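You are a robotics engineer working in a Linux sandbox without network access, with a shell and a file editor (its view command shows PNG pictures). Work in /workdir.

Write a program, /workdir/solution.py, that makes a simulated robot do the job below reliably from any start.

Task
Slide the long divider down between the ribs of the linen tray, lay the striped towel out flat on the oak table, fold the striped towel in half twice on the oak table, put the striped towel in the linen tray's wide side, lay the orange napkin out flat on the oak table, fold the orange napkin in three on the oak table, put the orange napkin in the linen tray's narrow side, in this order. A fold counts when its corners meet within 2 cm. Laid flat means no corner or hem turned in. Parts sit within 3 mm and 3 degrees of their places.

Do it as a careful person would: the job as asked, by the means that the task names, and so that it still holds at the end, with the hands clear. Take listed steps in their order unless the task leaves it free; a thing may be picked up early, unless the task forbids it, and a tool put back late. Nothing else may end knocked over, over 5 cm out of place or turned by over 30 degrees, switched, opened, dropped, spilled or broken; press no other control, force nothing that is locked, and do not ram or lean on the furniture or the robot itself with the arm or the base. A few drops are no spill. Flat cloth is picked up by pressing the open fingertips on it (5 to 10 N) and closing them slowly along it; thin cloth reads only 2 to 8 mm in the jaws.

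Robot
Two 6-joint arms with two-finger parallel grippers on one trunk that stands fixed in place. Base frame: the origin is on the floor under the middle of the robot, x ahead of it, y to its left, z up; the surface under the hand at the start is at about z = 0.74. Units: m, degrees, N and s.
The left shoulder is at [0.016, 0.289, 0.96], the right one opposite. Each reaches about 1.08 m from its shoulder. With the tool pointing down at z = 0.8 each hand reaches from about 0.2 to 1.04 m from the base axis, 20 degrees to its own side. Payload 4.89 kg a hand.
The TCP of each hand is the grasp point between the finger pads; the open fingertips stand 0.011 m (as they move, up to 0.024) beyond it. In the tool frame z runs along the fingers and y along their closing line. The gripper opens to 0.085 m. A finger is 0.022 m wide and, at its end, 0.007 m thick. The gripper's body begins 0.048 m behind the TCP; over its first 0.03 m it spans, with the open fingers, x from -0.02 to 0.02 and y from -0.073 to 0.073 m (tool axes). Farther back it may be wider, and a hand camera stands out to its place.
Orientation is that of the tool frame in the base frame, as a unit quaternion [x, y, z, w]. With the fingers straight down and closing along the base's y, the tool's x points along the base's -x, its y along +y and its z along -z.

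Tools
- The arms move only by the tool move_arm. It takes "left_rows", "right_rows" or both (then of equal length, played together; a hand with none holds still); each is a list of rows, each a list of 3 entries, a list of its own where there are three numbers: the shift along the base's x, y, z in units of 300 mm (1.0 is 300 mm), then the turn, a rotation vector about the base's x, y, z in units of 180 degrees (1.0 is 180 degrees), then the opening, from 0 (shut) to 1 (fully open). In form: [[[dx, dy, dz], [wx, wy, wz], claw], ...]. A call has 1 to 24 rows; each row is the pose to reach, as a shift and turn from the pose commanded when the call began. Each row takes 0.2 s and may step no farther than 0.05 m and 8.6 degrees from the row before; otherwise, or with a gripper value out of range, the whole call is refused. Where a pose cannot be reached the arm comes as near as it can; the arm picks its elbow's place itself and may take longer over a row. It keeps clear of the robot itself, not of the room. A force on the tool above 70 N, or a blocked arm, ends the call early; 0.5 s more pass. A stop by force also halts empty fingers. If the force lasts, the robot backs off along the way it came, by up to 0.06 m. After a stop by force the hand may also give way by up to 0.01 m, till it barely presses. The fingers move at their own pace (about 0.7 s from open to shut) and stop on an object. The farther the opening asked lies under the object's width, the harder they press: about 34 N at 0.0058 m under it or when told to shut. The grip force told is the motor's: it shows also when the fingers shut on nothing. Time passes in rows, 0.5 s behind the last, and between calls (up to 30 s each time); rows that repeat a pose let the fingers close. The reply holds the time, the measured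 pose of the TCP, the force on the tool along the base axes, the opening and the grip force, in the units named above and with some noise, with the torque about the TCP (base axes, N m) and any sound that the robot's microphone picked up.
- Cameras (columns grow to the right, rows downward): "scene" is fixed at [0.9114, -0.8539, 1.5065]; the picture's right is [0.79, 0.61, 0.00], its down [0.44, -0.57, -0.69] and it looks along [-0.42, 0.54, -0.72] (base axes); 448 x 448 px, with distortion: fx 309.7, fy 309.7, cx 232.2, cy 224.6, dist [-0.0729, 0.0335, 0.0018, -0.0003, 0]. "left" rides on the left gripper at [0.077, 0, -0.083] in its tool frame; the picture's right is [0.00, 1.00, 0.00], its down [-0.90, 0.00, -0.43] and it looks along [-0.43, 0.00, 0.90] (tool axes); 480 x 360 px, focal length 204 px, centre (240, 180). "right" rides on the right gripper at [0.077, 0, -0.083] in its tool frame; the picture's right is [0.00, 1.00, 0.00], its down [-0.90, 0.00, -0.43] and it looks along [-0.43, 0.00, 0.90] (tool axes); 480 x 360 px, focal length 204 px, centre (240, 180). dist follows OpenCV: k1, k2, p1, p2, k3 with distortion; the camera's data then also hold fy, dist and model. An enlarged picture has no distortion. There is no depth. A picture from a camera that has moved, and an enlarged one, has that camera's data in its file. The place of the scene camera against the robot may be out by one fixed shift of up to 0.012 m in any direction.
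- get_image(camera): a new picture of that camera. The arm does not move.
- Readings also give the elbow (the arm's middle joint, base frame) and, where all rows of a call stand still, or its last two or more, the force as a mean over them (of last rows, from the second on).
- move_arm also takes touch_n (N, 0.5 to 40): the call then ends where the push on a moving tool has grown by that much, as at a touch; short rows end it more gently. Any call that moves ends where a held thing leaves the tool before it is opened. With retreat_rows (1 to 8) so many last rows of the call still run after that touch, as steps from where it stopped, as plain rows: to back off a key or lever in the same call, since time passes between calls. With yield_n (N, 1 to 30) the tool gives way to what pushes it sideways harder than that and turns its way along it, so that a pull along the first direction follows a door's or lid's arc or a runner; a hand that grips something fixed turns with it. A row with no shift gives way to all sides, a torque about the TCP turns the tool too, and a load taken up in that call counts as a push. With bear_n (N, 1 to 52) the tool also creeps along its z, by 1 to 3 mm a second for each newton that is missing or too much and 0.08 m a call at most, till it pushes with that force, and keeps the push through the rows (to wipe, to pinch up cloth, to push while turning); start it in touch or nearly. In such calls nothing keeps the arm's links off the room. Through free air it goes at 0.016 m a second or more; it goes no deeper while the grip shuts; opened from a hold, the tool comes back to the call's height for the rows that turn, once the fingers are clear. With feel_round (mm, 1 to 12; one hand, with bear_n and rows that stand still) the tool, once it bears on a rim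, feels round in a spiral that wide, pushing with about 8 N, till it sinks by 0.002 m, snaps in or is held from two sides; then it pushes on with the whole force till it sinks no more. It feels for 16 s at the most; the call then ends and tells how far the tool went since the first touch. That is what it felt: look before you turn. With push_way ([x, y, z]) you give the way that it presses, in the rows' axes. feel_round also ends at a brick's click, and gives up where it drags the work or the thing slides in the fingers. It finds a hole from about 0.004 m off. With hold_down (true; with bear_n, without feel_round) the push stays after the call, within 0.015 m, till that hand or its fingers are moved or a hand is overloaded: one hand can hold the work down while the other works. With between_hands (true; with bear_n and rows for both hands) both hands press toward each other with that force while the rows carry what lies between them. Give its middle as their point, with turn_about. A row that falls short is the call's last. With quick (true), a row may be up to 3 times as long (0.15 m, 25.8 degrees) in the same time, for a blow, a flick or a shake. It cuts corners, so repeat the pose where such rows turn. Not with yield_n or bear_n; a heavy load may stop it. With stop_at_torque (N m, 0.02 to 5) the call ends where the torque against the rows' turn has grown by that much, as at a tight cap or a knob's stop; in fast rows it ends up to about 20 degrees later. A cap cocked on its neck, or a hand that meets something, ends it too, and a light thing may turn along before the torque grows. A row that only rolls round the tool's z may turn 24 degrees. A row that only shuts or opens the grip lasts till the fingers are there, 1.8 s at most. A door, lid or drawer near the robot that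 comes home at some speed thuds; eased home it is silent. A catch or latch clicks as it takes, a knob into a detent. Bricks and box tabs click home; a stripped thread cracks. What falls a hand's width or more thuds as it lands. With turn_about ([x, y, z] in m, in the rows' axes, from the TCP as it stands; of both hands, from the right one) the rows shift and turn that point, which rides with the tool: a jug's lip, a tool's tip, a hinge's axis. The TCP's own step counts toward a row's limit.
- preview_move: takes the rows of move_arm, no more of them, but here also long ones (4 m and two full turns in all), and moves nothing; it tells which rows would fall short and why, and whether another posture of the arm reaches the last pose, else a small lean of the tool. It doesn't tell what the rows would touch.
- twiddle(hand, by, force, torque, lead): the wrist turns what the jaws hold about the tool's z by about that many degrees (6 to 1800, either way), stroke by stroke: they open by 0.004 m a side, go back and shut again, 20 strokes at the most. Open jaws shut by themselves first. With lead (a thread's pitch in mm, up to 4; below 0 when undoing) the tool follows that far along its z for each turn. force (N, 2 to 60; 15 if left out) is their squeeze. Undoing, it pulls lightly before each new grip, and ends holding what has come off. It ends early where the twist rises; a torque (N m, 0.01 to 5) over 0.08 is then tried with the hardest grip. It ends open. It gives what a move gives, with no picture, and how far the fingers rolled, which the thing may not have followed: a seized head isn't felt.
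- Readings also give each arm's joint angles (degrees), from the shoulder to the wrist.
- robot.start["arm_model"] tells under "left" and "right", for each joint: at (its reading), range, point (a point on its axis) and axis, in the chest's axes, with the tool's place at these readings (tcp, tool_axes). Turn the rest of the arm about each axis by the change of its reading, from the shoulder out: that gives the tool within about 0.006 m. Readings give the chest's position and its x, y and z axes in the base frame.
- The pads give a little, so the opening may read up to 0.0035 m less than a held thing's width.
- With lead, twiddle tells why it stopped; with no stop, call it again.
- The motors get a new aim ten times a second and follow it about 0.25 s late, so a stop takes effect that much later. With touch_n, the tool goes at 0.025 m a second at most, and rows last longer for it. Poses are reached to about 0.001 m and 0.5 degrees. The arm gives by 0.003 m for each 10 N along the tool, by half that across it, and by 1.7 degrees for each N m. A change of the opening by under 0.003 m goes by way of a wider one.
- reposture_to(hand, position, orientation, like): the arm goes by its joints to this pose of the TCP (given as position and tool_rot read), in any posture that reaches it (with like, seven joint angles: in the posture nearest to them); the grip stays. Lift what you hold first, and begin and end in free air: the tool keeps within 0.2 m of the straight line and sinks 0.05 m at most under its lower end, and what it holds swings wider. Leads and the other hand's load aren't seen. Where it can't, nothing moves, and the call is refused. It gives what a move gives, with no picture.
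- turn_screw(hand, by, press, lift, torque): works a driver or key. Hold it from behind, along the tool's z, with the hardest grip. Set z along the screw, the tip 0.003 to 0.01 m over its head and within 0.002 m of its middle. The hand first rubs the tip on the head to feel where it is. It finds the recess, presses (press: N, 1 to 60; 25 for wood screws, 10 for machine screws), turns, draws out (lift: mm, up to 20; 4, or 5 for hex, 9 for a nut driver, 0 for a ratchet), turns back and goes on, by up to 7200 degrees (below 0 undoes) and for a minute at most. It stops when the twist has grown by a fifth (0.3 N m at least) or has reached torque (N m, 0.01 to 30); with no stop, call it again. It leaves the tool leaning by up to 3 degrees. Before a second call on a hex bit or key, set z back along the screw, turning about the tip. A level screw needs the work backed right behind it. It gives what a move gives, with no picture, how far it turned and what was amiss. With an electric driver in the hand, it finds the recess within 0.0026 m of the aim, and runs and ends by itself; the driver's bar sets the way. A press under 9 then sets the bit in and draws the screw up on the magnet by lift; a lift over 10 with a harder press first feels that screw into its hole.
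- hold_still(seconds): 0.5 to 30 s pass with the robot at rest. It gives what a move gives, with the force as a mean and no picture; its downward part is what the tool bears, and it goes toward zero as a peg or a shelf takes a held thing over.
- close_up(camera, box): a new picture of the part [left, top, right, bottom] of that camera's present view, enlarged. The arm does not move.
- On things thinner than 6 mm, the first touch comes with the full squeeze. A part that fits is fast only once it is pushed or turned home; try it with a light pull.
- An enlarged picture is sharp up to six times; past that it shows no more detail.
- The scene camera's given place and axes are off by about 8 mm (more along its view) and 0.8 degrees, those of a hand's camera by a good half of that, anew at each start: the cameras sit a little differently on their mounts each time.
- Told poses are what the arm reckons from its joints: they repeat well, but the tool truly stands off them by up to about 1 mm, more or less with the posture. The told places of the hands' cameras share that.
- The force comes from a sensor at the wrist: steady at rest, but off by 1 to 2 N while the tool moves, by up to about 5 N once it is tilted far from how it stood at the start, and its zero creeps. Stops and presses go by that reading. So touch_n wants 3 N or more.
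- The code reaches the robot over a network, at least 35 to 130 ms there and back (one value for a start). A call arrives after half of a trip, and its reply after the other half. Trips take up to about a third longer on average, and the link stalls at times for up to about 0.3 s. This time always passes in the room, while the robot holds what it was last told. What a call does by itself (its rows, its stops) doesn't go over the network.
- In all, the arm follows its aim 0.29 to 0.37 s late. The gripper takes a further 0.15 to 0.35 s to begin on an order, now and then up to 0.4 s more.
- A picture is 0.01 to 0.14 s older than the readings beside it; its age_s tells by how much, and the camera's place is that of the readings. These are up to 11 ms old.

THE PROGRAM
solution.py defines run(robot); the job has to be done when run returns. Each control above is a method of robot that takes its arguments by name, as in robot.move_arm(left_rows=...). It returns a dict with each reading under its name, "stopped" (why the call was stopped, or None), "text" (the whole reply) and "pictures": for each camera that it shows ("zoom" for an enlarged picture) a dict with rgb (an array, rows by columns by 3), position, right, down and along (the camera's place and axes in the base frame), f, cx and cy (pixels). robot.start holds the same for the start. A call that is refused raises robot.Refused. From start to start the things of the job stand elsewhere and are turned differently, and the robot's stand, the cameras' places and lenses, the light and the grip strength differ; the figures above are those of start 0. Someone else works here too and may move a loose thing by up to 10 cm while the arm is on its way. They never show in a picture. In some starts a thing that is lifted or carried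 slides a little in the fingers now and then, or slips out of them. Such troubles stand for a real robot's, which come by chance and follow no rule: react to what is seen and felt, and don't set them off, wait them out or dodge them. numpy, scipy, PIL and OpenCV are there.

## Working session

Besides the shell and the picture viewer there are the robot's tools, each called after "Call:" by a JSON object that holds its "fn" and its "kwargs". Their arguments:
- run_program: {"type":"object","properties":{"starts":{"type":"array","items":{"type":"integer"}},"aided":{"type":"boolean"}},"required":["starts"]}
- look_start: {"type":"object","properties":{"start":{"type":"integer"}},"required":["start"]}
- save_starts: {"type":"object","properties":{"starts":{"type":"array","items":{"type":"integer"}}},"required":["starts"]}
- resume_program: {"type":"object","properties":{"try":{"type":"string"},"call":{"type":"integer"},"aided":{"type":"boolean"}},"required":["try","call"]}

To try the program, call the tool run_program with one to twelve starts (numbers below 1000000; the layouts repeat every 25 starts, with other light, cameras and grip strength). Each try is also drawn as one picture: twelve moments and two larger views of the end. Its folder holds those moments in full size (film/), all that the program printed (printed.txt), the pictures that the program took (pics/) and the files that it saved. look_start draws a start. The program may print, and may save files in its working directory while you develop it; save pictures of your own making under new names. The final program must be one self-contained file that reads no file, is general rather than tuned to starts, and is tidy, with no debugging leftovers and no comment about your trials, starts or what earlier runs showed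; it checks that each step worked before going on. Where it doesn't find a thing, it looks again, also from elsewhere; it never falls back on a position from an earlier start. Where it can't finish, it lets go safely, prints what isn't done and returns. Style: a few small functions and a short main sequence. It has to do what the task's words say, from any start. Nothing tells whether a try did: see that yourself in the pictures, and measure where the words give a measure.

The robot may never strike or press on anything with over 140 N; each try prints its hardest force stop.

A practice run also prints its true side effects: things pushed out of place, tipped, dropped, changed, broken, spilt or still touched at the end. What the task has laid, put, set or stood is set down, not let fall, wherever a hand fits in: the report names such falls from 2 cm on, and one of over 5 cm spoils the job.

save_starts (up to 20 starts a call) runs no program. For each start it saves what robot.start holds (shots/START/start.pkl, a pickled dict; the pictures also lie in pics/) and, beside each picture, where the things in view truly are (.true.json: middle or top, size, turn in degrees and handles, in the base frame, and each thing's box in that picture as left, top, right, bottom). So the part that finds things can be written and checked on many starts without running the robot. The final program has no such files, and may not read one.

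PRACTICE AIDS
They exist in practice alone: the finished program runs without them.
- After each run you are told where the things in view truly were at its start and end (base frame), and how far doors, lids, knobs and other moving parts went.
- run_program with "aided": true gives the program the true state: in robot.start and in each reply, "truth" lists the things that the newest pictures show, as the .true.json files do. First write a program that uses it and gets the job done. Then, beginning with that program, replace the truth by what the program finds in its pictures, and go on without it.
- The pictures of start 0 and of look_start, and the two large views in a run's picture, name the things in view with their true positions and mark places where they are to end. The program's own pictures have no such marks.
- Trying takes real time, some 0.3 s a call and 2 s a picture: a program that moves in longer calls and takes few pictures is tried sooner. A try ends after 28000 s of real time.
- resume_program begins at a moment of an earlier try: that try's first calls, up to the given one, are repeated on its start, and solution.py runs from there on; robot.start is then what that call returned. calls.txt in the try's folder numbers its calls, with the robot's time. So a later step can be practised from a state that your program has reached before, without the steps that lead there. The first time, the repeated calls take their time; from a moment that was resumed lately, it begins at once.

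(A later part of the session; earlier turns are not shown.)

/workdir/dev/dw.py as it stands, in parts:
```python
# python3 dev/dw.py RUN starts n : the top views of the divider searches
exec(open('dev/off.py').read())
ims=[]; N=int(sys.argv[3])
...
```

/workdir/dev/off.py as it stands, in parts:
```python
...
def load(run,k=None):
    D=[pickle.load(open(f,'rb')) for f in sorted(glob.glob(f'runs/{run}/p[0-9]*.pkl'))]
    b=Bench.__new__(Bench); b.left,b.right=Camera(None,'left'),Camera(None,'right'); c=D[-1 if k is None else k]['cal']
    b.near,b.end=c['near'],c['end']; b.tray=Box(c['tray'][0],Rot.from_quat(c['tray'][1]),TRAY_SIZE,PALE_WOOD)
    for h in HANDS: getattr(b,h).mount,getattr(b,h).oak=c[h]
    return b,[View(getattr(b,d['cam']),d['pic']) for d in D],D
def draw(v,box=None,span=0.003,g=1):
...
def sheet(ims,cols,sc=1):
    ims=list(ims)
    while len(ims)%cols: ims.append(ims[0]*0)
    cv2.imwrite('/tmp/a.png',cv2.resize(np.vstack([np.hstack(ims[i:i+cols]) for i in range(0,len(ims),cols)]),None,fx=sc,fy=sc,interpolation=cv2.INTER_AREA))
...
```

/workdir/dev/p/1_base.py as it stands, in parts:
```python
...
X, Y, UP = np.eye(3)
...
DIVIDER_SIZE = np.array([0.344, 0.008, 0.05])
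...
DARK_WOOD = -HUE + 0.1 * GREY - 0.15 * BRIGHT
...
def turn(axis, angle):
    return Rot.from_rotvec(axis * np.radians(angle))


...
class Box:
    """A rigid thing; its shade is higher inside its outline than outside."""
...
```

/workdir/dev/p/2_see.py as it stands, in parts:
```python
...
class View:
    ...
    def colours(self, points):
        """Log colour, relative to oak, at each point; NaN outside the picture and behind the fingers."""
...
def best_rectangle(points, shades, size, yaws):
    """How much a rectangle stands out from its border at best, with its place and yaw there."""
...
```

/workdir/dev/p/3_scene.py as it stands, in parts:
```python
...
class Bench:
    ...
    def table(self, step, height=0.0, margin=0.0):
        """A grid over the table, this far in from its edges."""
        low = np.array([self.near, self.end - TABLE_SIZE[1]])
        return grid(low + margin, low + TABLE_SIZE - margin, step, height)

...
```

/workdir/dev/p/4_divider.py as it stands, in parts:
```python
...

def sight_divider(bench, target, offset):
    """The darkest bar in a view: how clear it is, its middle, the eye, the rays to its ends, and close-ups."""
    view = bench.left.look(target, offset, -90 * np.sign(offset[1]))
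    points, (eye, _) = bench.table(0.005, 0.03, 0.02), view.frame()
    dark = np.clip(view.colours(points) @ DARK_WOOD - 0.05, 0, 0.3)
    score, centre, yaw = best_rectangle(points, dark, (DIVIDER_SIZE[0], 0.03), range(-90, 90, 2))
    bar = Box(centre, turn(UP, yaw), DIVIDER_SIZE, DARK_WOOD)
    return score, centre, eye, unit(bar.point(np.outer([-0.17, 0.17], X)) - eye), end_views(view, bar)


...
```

View /tmp/a.png

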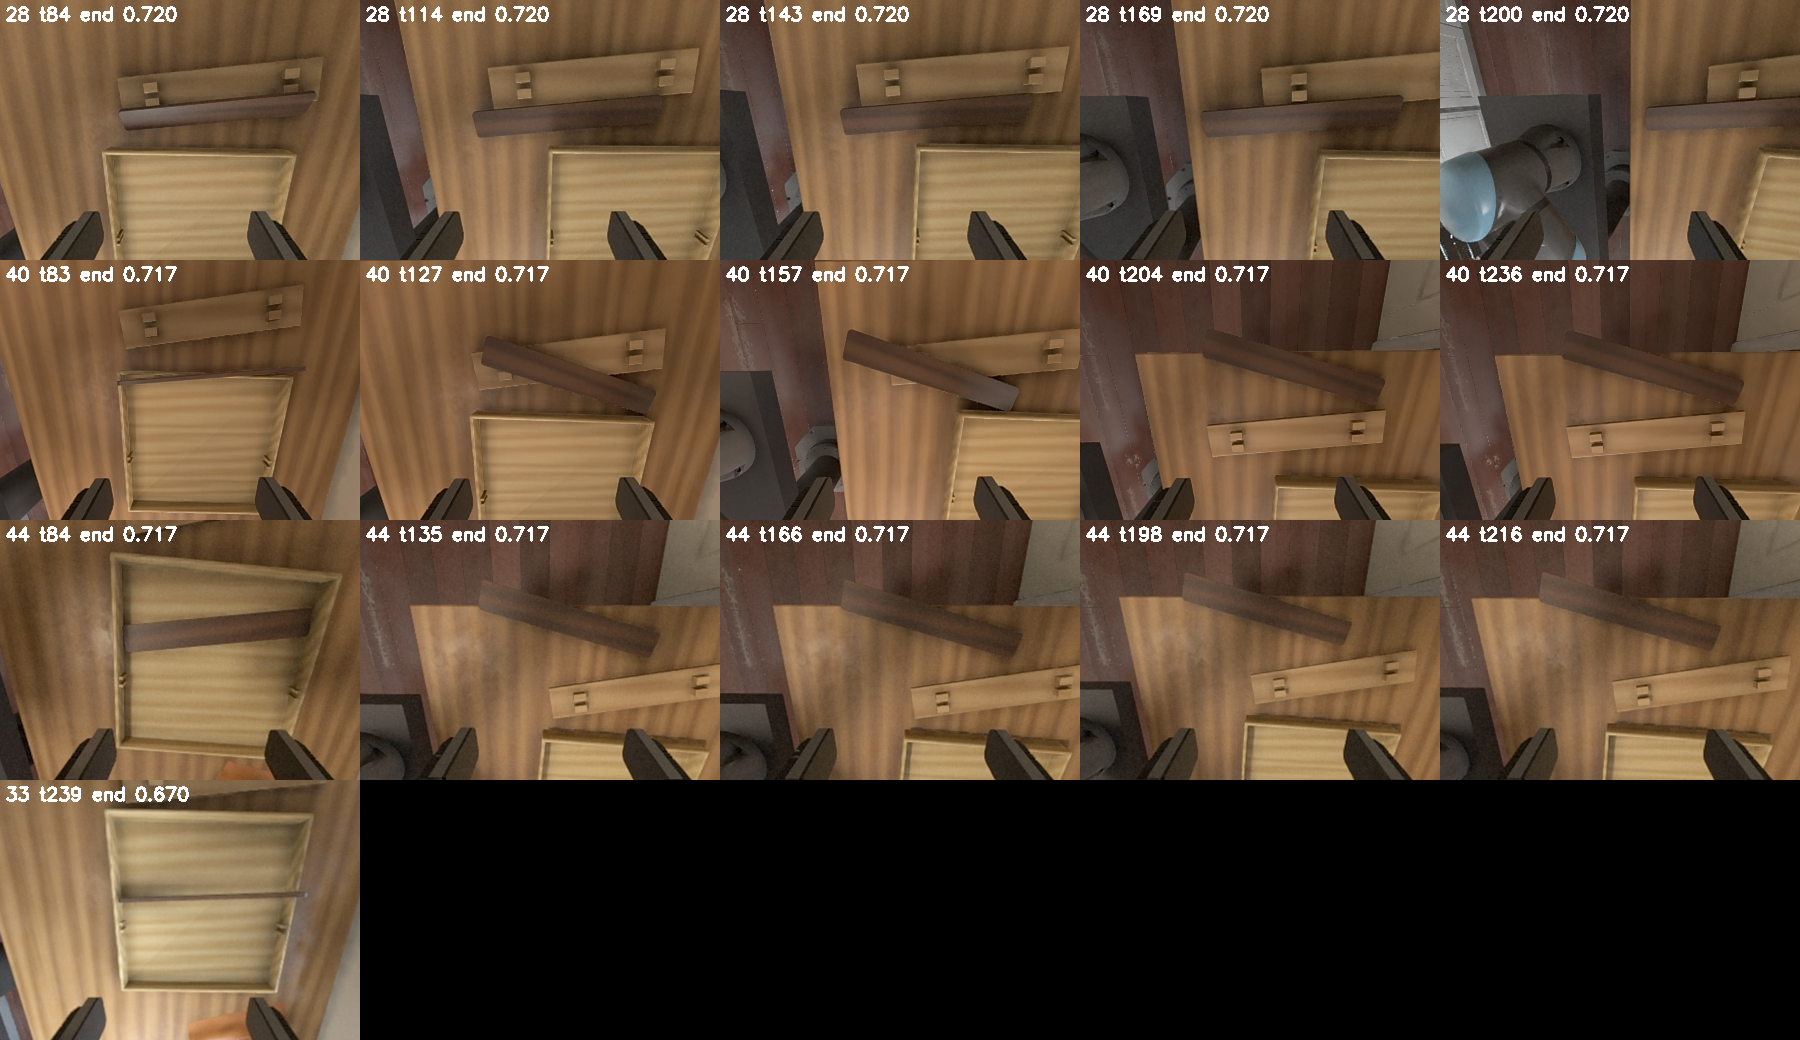

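```bash
cd /workdir && cat > /tmp/h.py <<'E'
exec(open('dev/off.py').read())
b,V,D=load('064_start33',30); ims=[]
for k,d in enumerate(D):
    if d['who'][-2:]==['sight_divider','look'] and d['t']>70 and len(ims)<8:
        view=V[k]; points=b.table(0.005,0.03,0.02)
        dark=np.clip(view.colours(points)@DARK_WOOD-0.05,0,0.3)
        score,centre,yaw=best_rectangle(points,dark,(0.344,0.03),range(-90,90,2))
        a=draw(view,Box(centre,turn(UP,yaw),DIVIDER_SIZE,DARK_WOOD)); cv2.putText(a,'%.3f'%score,(5,20),0,.6,(255,255,255),2); ims.append(a)
        ims.append(cv2.cvtColor(cv2.resize(np.uint8(np.nan_to_num(dark,nan=0.02)*800)[::-1,::-1],(480,360)),8))
sheet(ims,4)
E
python3 /tmp/h.py
```

```text
(no output)
```

View /tmp/a.png

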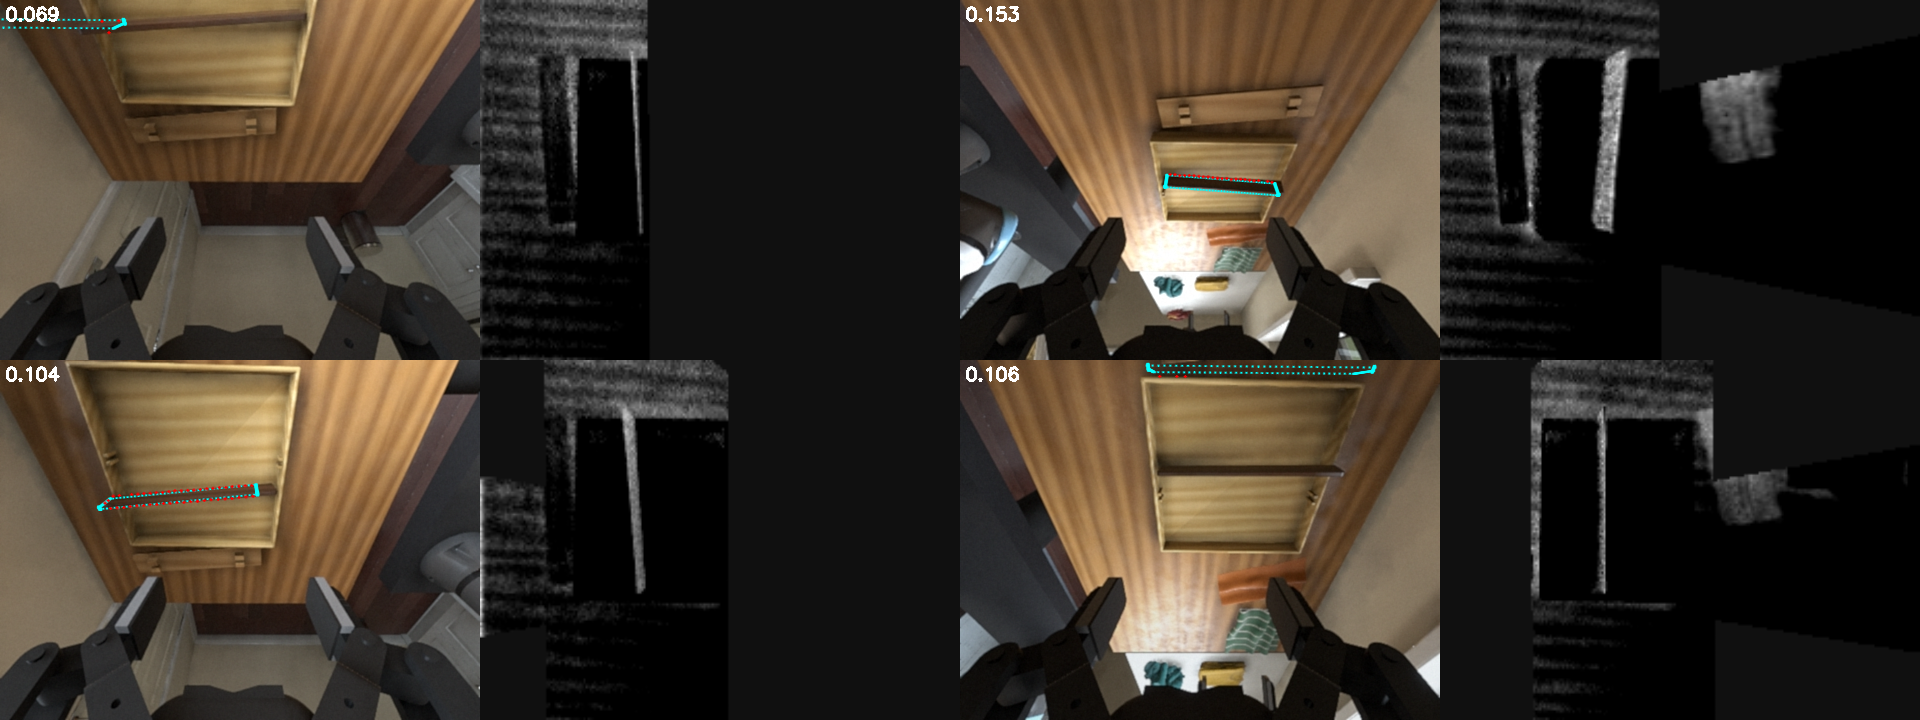

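```bash
cd /workdir && cp dev/x0.py dev/x.py && cat dev/b.sh && cat dev/x0.py && cat dev/p/1_base.py dev/p/2_see.py dev/p/3_scene.py
```

```text
#!/bin/bash
cd /workdir; cat dev/p/*.py dev/hook.py dev/x.py > solution.py; python3 -c "import solution"
def own(c): return np.array(KNOWN[c.name]["own_corners"])
def _f(r, b, c, *a):
    if c.name not in KNOWN: return log("see", len(REC) - 1, c.name[0], mm(c.misfit(0, 0)))
    T = np.array(KNOWN[c.name]["corners"]); d = c.corners[:, :2] - T[length(T[None, :, :2] - c.corners[:, None, :2]).argmin(1), :2]; o = own(c)
    log("see", len(REC) - 1, traceback.extract_stack()[-4].name, c.name[0], mm(middle(*c.corners)[:2] - b.place(0)[:2]), "sides", mm(c.misfit(0, 0)), "own", mm(length(o - np.roll(o, 1, 0))), "open", KNOWN[c.name]["lies_open"], "top", mm(KNOWN[c.name]["top_z"] - TABLE), "err", mm(length(d)))
wrap("find", _f)
def score(c, stage, seen=False):
    if c.name not in KNOWN: return ""
    o = own(c); T = np.array(KNOWN[c.name]["corners"])
    if c.name[0] == "o":
        v = level(o[3] - o[2]); u = np.cross(v, UP)
        if np.ptp(o[:, 2]) > 0.06: return "D" + mm([length(o[3] - o[0]), length(o[2] - o[1])])
        s = "H" + mm([(o[3] - o[0]) @ u, (o[2] - o[1]) @ u]) + "lat" + mm([(o[0] - o[3]) @ v, (o[1] - o[2]) @ v])
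        if seen:
            w = c.spots @ v; A, Z = (c.spots[abs(w - e) < 0.012] @ u for e in (w.max() - 0.018, w.min() + 0.018))
            s += "in" + mm([o[0] @ u - A.min(), o[1] @ u - Z.min(), Z.max() - o[2] @ u, A.max() - o[3] @ u])
        return s
    if not seen and stage == "stow": return "D" + mm(length(o - np.median(o, 0)))
    if stage == "fold_lengthwise":
        v = level(o[0] - o[3]); u = np.cross(v, UP); return "E" + mm([[(o[i] - o[j]) @ u, (o[i] - o[j]) @ v] for i, j in ((1, 0), (2, 3))])
    u = level(np.subtract(*c.ends(-Y if stage == "fold_across" else X))); v = np.cross(UP, u)
    return "E" + mm([[(o[i] - o[3]) @ u, (o[i] - o[3]) @ v] for i in range(3)]) + "max" + mm(length(o[:, None, :2] - o[None, :, :2]).max())
def _a(r, b, step, *things):
    n = step.__name__; extra = ""
    if n.startswith("fold") or n == "stow": extra = score(things[0], n, True)
    if n == "stow" and things[0].name in KNOWN:
        T = b.tray.rot.inv().apply(np.array(KNOWN[things[0].name]["corners"]) - b.tray.point(Y * things[1])); extra += " x" + mm([T[:, 0].min(), T[:, 0].max()]) + "y" + mm([T[:, 1].min(), T[:, 1].max()]) + "top" + mm(KNOWN[things[0].name]["top_z"] - TABLE)
    if n == "flatten" and things[0].name in KNOWN: extra = KNOWN[things[0].name]["lies_open"]
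    log("DONE", n, extra)
_sv = survey; survey.__name__ = "survey"
wrap("attempt", _a)
wrap("pinch", lambda r, b, *a: log("pinch", mm([b.arms.width(h) for h in HANDS], 1)))
wrap("take_by_end", lambda r, b, c, *o: log("bite", mm(b.arms.width("left"), 1), "over", mm(c.side(Y)[:2, 1] - b.end), c.name in KNOWN and mm(np.sort(np.array(KNOWN[c.name]["corners"])[:, 1])[2:] - KNOWN["oak table"]["top"][1] - 0.6)))
wrap("corner_near", lambda r, b, cam, c, p: log("hem", mm((r - p)[:2]), c.name in KNOWN and mm((r - own(c)[3 if cam.hand == "left" else 2])[:2])))
_run = run
def print(*a, **k):
    import builtins; builtins.print(*a, **k)
    if not k: log("PRINT", str(a[0])[:130])
run = guarded(lambda robot: _run(Spy(robot)))
_lg = let_go
def peek(tag):
    fr = [f for f in traceback.extract_stack() if f.name.startswith("fold") or f.name == "stow"][-1].name
    B[0].arms.robot.get_image(camera="left"); log("PEEK", tag, fr, len(REC) - 1, score(CUR[0], fr))
def let_go(*a, **k):
    _lg(*a, **k)
def VAR(): return B[0].end > 0.7
ONLY = None
_at = attempt
def attempt(b, step, *things):
    if ONLY and things and (things[0].name[0] if step.__name__ != "push_back" else "s") != ONLY(): return
    return _at(b, step, *things)
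CUR = [None]
_fi = find
def find(b, c, *a): CUR[0] = c; return _fi(b, c, *a)
DROP = []
_pu = pick_up_divider
def pick_up_divider(b):
    d = _pu(b)
    if DROP and DROP.pop():
        rng = np.random.default_rng(int(b.tray.centre[0] * 1e5)); t = rng.uniform(0.15, 1); seat = at(b.tray.point(Y * SLOT), 0.085)
        d = carry(b.arms, d, (at(d.centre, 0.09), d.rot))
        carry(b.arms, d, (d.centre + (seat - d.centre) * t, turn(UP, heading(d.rot.apply(X)) * (1 - t)) * turn(X, rng.choice([-12, 12])))); b.arms.shift(["left"], 0, 0.02, hold=3); log("PRINT drop at %.2f" % t); raise Again("test drop")
    return d
"""Fit the divider into the linen tray, then flatten, fold and stow the towel and the napkin."""
from dataclasses import dataclass, replace
from itertools import product

import cv2
import numpy as np
from scipy.ndimage import gaussian_filter1d
from scipy.spatial.transform import Rotation as Rot

X, Y, UP = np.eye(3)
HANDS = ("left", "right")
SHOULDER = {"left": np.array([0.06, 0.42, 0.96]), "right": np.array([0.06, -0.42, 0.96])}
TABLE = 0.74                            # height of the table top
TIP = 0.024                             # from the TCP to the shut fingertips
WRIST = 0.266                           # from the wrist to the shut fingertips
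CAMERA = np.array([0.077, 0, -0.107])   # from the shut fingertips to the camera, in tool axes
OPEN, PINCH = 0.085, 0.046              # the widest opening, and that from which cloth is pinched
LEAN = -17                              # keeps the wrist off the robot's body at the table's near edge
PRESS, GIVE = 8.0, 0.0003               # the push on cloth, and how far the arm gives for each newton

TABLE_SIZE, MOULDING = np.array([0.78, 1.2]), 0.01   # the flat top, and the edge round it
TRAY_SIZE = np.array([0.36, 0.35, 0.045])
DIVIDER_SIZE = np.array([0.344, 0.008, 0.05])
SEAT = 0.03                             # height of the seated divider's middle above the table
BEVEL = 0.002                           # radius of the wooden edges
SLOT = -0.03                            # across the tray, from its middle
WIDE_SIDE, NARROW_SIDE = (0.071, 0.194), (-0.101, 0.134)   # the middle and the width of each

# Weights on the logarithm of red, green and blue. HUE does not change with the light's colour.
HUE, GREY, BRIGHT = np.array([[-1, 1.5, -0.5], [-1, 0, 1], [0.5, 0.5, 0]])
PALE_WOOD = HUE + 0.04 * BRIGHT
DARK_WOOD = -HUE + 0.1 * GREY - 0.15 * BRIGHT
ORANGE = -HUE - 0.2 * GREY + 0.03 * BRIGHT


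class Failed(Exception):
    """A step cannot be finished."""


    """A thing was moved, missed or lost: the step has to begin again with a new look."""


# ---------------------------------------------------------------- geometry

def length(v):
    return np.linalg.norm(v, axis=-1)


def unit(v):
    return v / length(v)[..., None]


def level(v):
    return unit(v * (X + Y))


def best(candidates):
    return max(candidates, key=lambda candidate: candidate[0])


def heading(v):
    return np.degrees(np.arctan2(v[1], v[0]))


def turn(axis, angle):
    return Rot.from_rotvec(axis * np.radians(angle))


def way(angle):
    return turn(UP, angle).apply(X)


def at(p, height=0.0):
    """The point at this height above the table."""
    return np.array([p[0], p[1], TABLE + height])


def middle(*points):
    return at(np.mean(points, 0))


def tool(yaw=0.0, pitch=0.0):
    """Fingers down, closing across the direction yaw; pitch leans the wrist back from it."""
    return turn(UP, yaw) * turn(Y, 180 - pitch)


def twist(rot):
    """The turn away from the wrist's middle position; going along it never winds the wrist up."""
    return (rot * tool().inv()).as_rotvec()


def grid(low, high, step, height=0.0):
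    x, y = np.mgrid[low[0]:high[0]:step, low[1]:high[1]:step]
    return np.dstack([x, y, np.full(x.shape, TABLE + height)])


@dataclass
class Box:
    """A rigid thing; its shade is higher inside its outline than outside."""
    centre: np.ndarray
    rot: Rot
    size: np.ndarray
    shade: np.ndarray

    def point(self, local):
        return self.centre + self.rot.apply(local)

    def moved(self, change):
        return replace(self, centre=self.point(change[:3]), rot=self.rot * Rot.from_rotvec(change[3:]))

    def outline(self, eye):
        """The middle and direction, in the box's axes, of each edge that bounds it as seen from eye."""
        eye, half = self.rot.inv().apply(eye - self.centre), self.size / 2
        for (along, u, v), a, b in product(((X, Y, UP), (Y, UP, X), (UP, X, Y)), (-1, 1), (-1, 1)):
            if (a * eye @ u > half @ u) != (b * eye @ v > half @ v):
                yield (a * u + b * v) * (half - BEVEL), along


# ---------------------------------------------------------------- moving

class Arms:
    """Moves the hands through goals of the form {hand: (fingertip place, orientation, opening)}."""

    def __init__(self, robot):
        self.robot, self.last, self.aim = robot, robot.start, {}
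        for hand in HANDS:
            self.aim[hand] = (*self.pose(hand), OPEN)

    def pose(self, hand):
        rot = Rot.from_quat(self.last[hand + "_tool_rot"])
        return self.last[hand + "_position"] + rot.apply(UP * TIP), rot

    def width(self, hand):
        return self.last[hand + "_gripper_width"]

    def holds(self, hand):
        return self.aim[hand][2] < 1e-6 and self.width(hand) > 0.0008

    def push(self, hand):
        return self.last[hand + "_contact_force"][2]

    def path(self, goals, step, rows):
        """Cut the way into rows; what a goal leaves out stays as it is."""
        now, path = {h: self.aim[h] for h in goals[0]}, []
        for goal in goals:
            goal = {h: [old if new is None else new for new, old in zip((*goal[h], None, None), now[h])]
                    for h in now}
            spin = {h: twist(goal[h][1]) - twist(now[h][1]) for h in now}
            count = max(max(length(goal[h][0] - now[h][0]) / step, length(spin[h]) / 0.14, rows) for h in now)
            for t in np.linspace(0, 1, int(np.ceil(count)) + 1)[1:]:
                path.append({h: (p + t * (goal[h][0] - p), Rot.from_rotvec(twist(rot) + t * spin[h]) * tool(),
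                                 gap + t * (goal[h][2] - gap)) for h, (p, rot, gap) in now.items()})
            now = path[-1]
        return path

    def row(self, hand, pose):
        (p0, rot0, _), (p, rot, gap) = self.aim[hand], pose
        shift = p - p0 - (rot.apply(UP) - rot0.apply(UP)) * TIP
        spin = (rot * rot0.inv()).as_rotvec()
        return [(shift / 0.3).tolist(), (spin / np.pi).tolist(), float(np.clip(gap / OPEN, 0, 1))]

    def go(self, *goals, step=0.045, rows=1, hold=0, **options):
        """Pass through the goals; returns why the move fell short, or None."""
        path = self.path(goals, step, rows)
        path += path[-1:] * hold
        while path:
            part, hands = path[:24], list(path[0])
            self.last = self.robot.move_arm(
                **{h + "_rows": [self.row(h, poses[h]) for poses in part] for h in hands}, **options)
            short = "out of reach" in self.last["text"] and any(
                length(self.pose(h)[0] - part[-1][h][0]) > 0.003 for h in hands)
            stop = self.last["stopped"] or ("out of reach" if short else None)
            if not stop:
                self.aim.update(part[-1])
                path = path[24:]
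                continue
            self.aim.update({h: (*self.pose(h), self.aim[h][2]) for h in hands})
            if "left the tool" not in stop or any(part[-1][h][2] < 1e-6 and not self.holds(h) for h in hands):
                return stop
            # Fingers that merely come off a cloth are reported as a loss too; go on from the row reached.
            off = [sum(length(poses[h][0] - self.aim[h][0]) for h in hands) for poses in part]
            reached = np.argmin(off - 1e-4 * np.arange(len(off)))
            path = self.path(path[min(reached + 1, len(path) - 1):], 0.045, 1)
        return None

    def shift(self, hands, by, gap=None, **options):
        return self.go({h: (self.aim[h][0] + by, None, gap) for h in hands}, **options)


def reach(hand, p, rot, nearest=0.335):
    """The goal for this pose, leaned as little as the arm needs to get there."""
    axis = np.cross(UP, level(p - rot.apply(UP * WRIST) - SHOULDER[hand]))
    for angle in sorted(range(-40, 41, 2), key=abs):
        leaned = turn(axis, angle) * rot
        wrist = p - leaned.apply(UP * WRIST) - SHOULDER[hand]
        radius = length(wrist[:2])
        if radius > nearest and np.hypot(np.sqrt(radius ** 2 - 0.134 ** 2) - 0.1, wrist[2]) < 0.79:
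            return {hand: (p, leaned)}
    return {hand: (p, rot)}


# ---------------------------------------------------------------- seeing

class Camera:
    def __init__(self, arms, hand):
        self.arms, self.hand = arms, hand
        self.mount = np.zeros(6)    # how far it is shifted and turned from its told place
        self.offset = np.zeros(3)   # how far its arm's reckoning is from the left arm's
        self.oak = np.zeros(3)      # the log colour that it gives the table

    def aim(self, target, offset, yaw):
        """The goal that puts the camera at this offset from the target, seen clear of the fingers."""
        rot = tool(yaw, np.degrees(np.arctan2(-way(yaw) @ offset, offset[2])) - 8)
        p, rot = reach(self.hand, target + offset - rot.apply(CAMERA), rot)[self.hand]
        return {self.hand: (p, rot, OPEN)}

    def look(self, target=None, offset=None, yaw=90):
        if target is not None:
            self.arms.go(self.aim(target, offset, yaw), hold=3)
        return View(self, self.arms.robot.get_image(camera=self.hand)["pictures"][self.hand])

    def close_ups(self, view, points):
        """Enlarged pictures round those of the points that the present view shows."""
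        half, views = np.array([48, 36]), []
        for pixel in view.pixels(points)[np.isfinite(view.colours(points)[:, 0])]:
            centre = np.clip(pixel.astype(int), half, view.rgb.shape[1::-1] - half)
            reply = self.arms.robot.close_up(camera=self.hand, box=np.r_[centre - half, centre + half].tolist())
            views.append(View(self, reply["pictures"]["zoom"]))
        return views


class View:
    def __init__(self, camera, picture):
        self.camera, self.rgb = camera, picture["rgb"].astype(np.float32)
        self.place = np.array(picture["position"])
        self.axes = np.array([picture[name] for name in ("right", "down", "along")])
        self.focal, self.centre = picture["f"], np.array([picture["cx"], picture["cy"]]) - 0.5

    def frame(self):
        """The camera's corrected place and axes."""
        mount, place = self.camera.mount, self.place + self.camera.offset
        return place + mount[:3] @ self.axes, Rot.from_rotvec(mount[3:]).as_matrix() @ self.axes

    def pixels(self, points):
        eye, axes = self.frame()
        seen = (points - eye) @ axes.T
        return self.centre + self.focal * seen[..., :2] / np.maximum(seen[..., 2:], 0.01)

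    def colours(self, points):
        """Log colour, relative to oak, at each point; NaN outside the picture and behind the fingers."""
        pixels = self.pixels(points).reshape(len(points), -1, 2).astype(np.float32)
        rgb = cv2.remap(self.rgb, pixels, None, cv2.INTER_LINEAR, borderValue=(np.nan,) * 3)
        u, v = np.moveaxis((pixels - self.centre) / self.focal, -1, 0)
        rgb[v > np.where(abs(u) < 0.25, 0.6, 0.14)] = np.nan
        return np.log(rgb + 8).reshape(points.shape) - self.camera.oak


def average(values, axis=0):
    """The mean of the values that are known."""
    count = np.isfinite(values).sum(axis)
    return np.nansum(values, axis) / np.where(count, count, np.nan)


def mosaic(views, points):
    return average([view.colours(points) for view in views])


def best_rectangle(points, shades, size, yaws):
    """How much a rectangle stands out from its border at best, with its place and yaw there."""
    step = points[1, 0, 0] - points[0, 0, 0]
    cells = np.dstack(np.mgrid[-60:61, -60:61]) * step
    found = []
    for yaw in yaws:
        beyond = (abs(cells @ turn(UP, yaw).as_matrix()[:2, :2]) - np.divide(size, 2)).max(-1)
        inside, border = beyond < 0, abs(beyond - 0.02) < 0.015
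        match = cv2.filter2D(np.nan_to_num(shades), -1, inside / inside.sum() - border / border.sum())
        found.append((match.max(), points.reshape(-1, 3)[match.argmax()], yaw))
    return best(found)


def edge_marks(view, box, span):
    """Steps of shade within span of the box's outline: (spot, edge direction, ray), and the spots tried."""
    (eye, axes), marks, tried = view.frame(), [], 0
    step = length(box.centre - eye) / view.focal / 3
    blur = max(3.5, span / step / 8)
    margin = int(2 * blur)
    across = BEVEL + np.arange(-int(span / step) - margin - 2, int(span / step) + margin + 3) * step
    for centre, along in box.outline(eye):
        half = box.size @ along / 2 - 0.011
        spots = centre + np.outer(np.linspace(-half, half, int(half / 0.007) + 1), along)
        points, edge = box.point(spots), box.rot.apply(along)
        out = unit(np.cross(edge, points[0] - eye))
        out *= np.sign(out @ (points[0] - box.centre))
        patch = across[:, None, None] * out + np.linspace(-0.007, 0.007, 21)[:, None] * edge
        shades = view.colours(points[:, None, None] + patch).mean(2) @ box.shade
        for spot, point, shade in zip(spots, points, shades):
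            if np.isfinite(shade).all():
                tried += 1
                fall = -gaussian_filter1d(shade, blur, order=1, mode="nearest")[margin:-margin] * blur * 2.5
                if fall.max() > 0.05 and 0 < fall.argmax() < len(fall) - 1:
                    marks.append((spot, along, axes @ (point + across[margin + fall.argmax()] * out - eye)))
    return np.reshape(marks, (-1, 3, 3)), tried


def misses(view, box, marks):
    """How far each mark's ray passes outside its edge."""
    (eye, axes), rot = view.frame(), box.rot.as_matrix()
    spots, normals = marks[:, 0] @ rot.T, unit(np.cross(marks[:, 1] @ rot.T, marks[:, 2] @ axes))
    return ((eye - box.centre - spots) * normals).sum(1) * np.sign((spots * normals).sum(1)) - BEVEL


def solve(errors, values, doubt):
    """Least squares that ignores outliers more and more; doubt is how large each value may well be."""
    for scale in np.geomspace(8, 1, 8 if len(values) else 0):
        now = errors(values)
        slopes = np.array([errors(values + nudge) - now for nudge in 1e-6 * np.eye(len(values))]) / 1e-6
        weighted = slopes / (1 + (now / scale) ** 2) ** 2
        values = values - np.linalg.solve(weighted @ slopes.T + np.diag(doubt ** -2),
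                                          weighted @ now + values / doubt ** 2)
    return values


def fit(box, views, free, spans, cameras=()):
    """Fit the free shifts and turns of a box, and the mounts of the cameras given, to its outline.

    Returns the box and the share of the outline that bears it out."""
    free = np.eye(6)[list(free)]
    for span in spans if views else ():
        marks, tried = zip(*(edge_marks(view, box, span) for view in views))
        noise = [span / 12 + 0.4 * length(box.centre - view.place) / view.focal for view in views]

        def errors(values):
            for camera, mount in zip(cameras, values[len(free):].reshape(-1, 6)):
                camera.mount = mount
            moved = box.moved(values[:len(free)] @ free)
            return np.concatenate([misses(v, moved, m) / n for v, m, n in zip(views, marks, noise)])

        start = np.concatenate([np.zeros(len(free)), *(camera.mount for camera in cameras)])
        values = solve(errors, start, np.where(np.arange(len(start)) < len(free), 0.2, 0.01))
        share = np.sum(abs(errors(values)) < 2) / max(sum(tried), 12)
        box = box.moved(values[:len(free)] @ free)
    return box, share if views else 0.0


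# ---------------------------------------------------------------- table and tray

ON_TABLE, IN_ITS_PLANE, ANY_WAY = (0, 1, 5), (0, 2, 4), range(6)   # the ways a box may move in a fit
BESIDE_TRAY = (-0.03, -0.31, 0.33)


class Bench:
    """The robot's arms and cameras, and what they have found of the table and the tray."""

    def __init__(self, robot):
        self.arms = Arms(robot)
        self.left, self.right = (Camera(self.arms, hand) for hand in HANDS)
        self.near = self.end = self.tray = None   # x of the table's near edge, y of its left end

    def table(self, step, height=0.0, margin=0.0):
        """A grid over the table, this far in from its edges."""
        low = np.array([self.near, self.end - TABLE_SIZE[1]])
        return grid(low + margin, low + TABLE_SIZE - margin, step, height)

    def place(self, back, aside=0.0):
        """A point on the free part of the table, right of the tray, this far from the near edge."""
        return at([self.near + back, self.end - 0.815 + aside])

    def park(self, hand):
        """Take a hand out of the other's way."""
        lane = self.place(0)[1]
        y, yaw = (lane + 0.46, -45) if hand == "left" else (min(lane - 0.4, -0.5), 45)
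        if length(self.arms.aim[hand][0] - at([0.5, y], 0.23)) > 0.01:
            self.arms.go({hand: (at([0.5, y], 0.23), tool(yaw))})

    def watch(self):
        """Take a view of the whole tray from its side with the right camera."""
        return self.right.look(self.tray.centre, BESIDE_TRAY, 90)


def find_table(bench, views):
    """Find the near and left edges, where the yellow of the oak gives way to the floor."""
    points = grid([0.1, 0.1], [0.75, 1.0], 0.002)
    rgb = np.exp(mosaic(views, points) + bench.left.oak)
    yellow, edges = cv2.GaussianBlur(np.maximum(rgb @ [0.3, 1, -1.3], 0), (3, 3), 2), []
    for axis, inward in ((0, 1), (1, -1)):
        inner, outer = (np.roll(yellow, sign * inward * 3, axis) for sign in (-1, 1))
        rise = np.nansum(inner - outer, 1 - axis)
        peak = 10 + np.argmax(np.nansum((inner - outer) / (outer + 40), 1 - axis)[10:-10])
        around = slice(peak - 7, peak + 8)
        weights = np.maximum(rise[around] - rise[peak] / 4, 1e-6)
        edges.append(np.average(points.take(0, 1 - axis)[around, axis], weights=weights))
    bench.near, bench.end = edges[0] + MOULDING, edges[1] - MOULDING


def learn_oak(bench, views):
    colours = mosaic(views, bench.table(0.01)[2:15]).reshape(-1, 3)
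    views[0].camera.oak += np.nan_to_num(average(colours))


def spot_tray(bench, views):
    points = bench.table(0.005, TRAY_SIZE[2])
    colours = mosaic(views, points)
    pale = np.clip(colours @ HUE, 0, 0.15) * (colours @ GREY < 0.45)
    _, centre, yaw = best_rectangle(points, pale, TRAY_SIZE[:2], range(-39, 40, 3))
    tray = Box(at(centre, TRAY_SIZE[2] / 2), turn(UP, yaw), TRAY_SIZE, PALE_WOOD)
    return fit(tray, views, ON_TABLE, (0.025, 0.012))[0]


def rim_views(view, tray):
    corners = np.array(list(product((-0.43, 0.43), (-0.46, 0.46), [0.1]))) * TRAY_SIZE
    return view.camera.close_ups(view, tray.point(corners))


def calibrate(camera, tray, free, poses):
    """Find the error of a camera's mount from the way the tray's rim looks in several poses."""
    whole, close = [], []
    for offset, yaw in poses:
        whole.append(camera.look(tray.centre, offset, yaw))
        close += rim_views(whole[-1], tray)
    tray, _ = fit(tray, whole, free, (0.018, 0.005), [camera])
    tray, share = fit(tray, close, free, (0.003, 0.0012), [camera])
    if share < 0.6:
        camera.mount = np.zeros(6)
        raise Again("the tray is not seen clearly")
    return tray, whole


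def survey(bench):
    """Find the table and the tray, and calibrate both cameras."""
    bench.arms.go({"right": (at([0.5, -0.45], 0.35), tool())})
    wide = [bench.left.look(at([0.55, y]), [0, 0, 0.52], -90) for y in (0.15, 0.42, 0.7)]
    find_table(bench, wide)
    learn_oak(bench, wide)
    poses = ([-0.15, 0.05, 0.46], -90), ([0, 0.05, 0.44], -90), ([-0.07, -0.05, 0.44], 90)
    bench.tray, _ = calibrate(bench.left, spot_tray(bench, wide), ON_TABLE, poses)
    find_table(bench, wide)
    bench.arms.shift(["left"], Y * 0.25)
    seen, views = calibrate(bench.right, bench.tray, ON_TABLE, (([-0.12, -0.1, 0.44], -90), (BESIDE_TRAY, 90)))
    bench.right.offset += bench.tray.centre - seen.centre
    learn_oak(bench, views)
```

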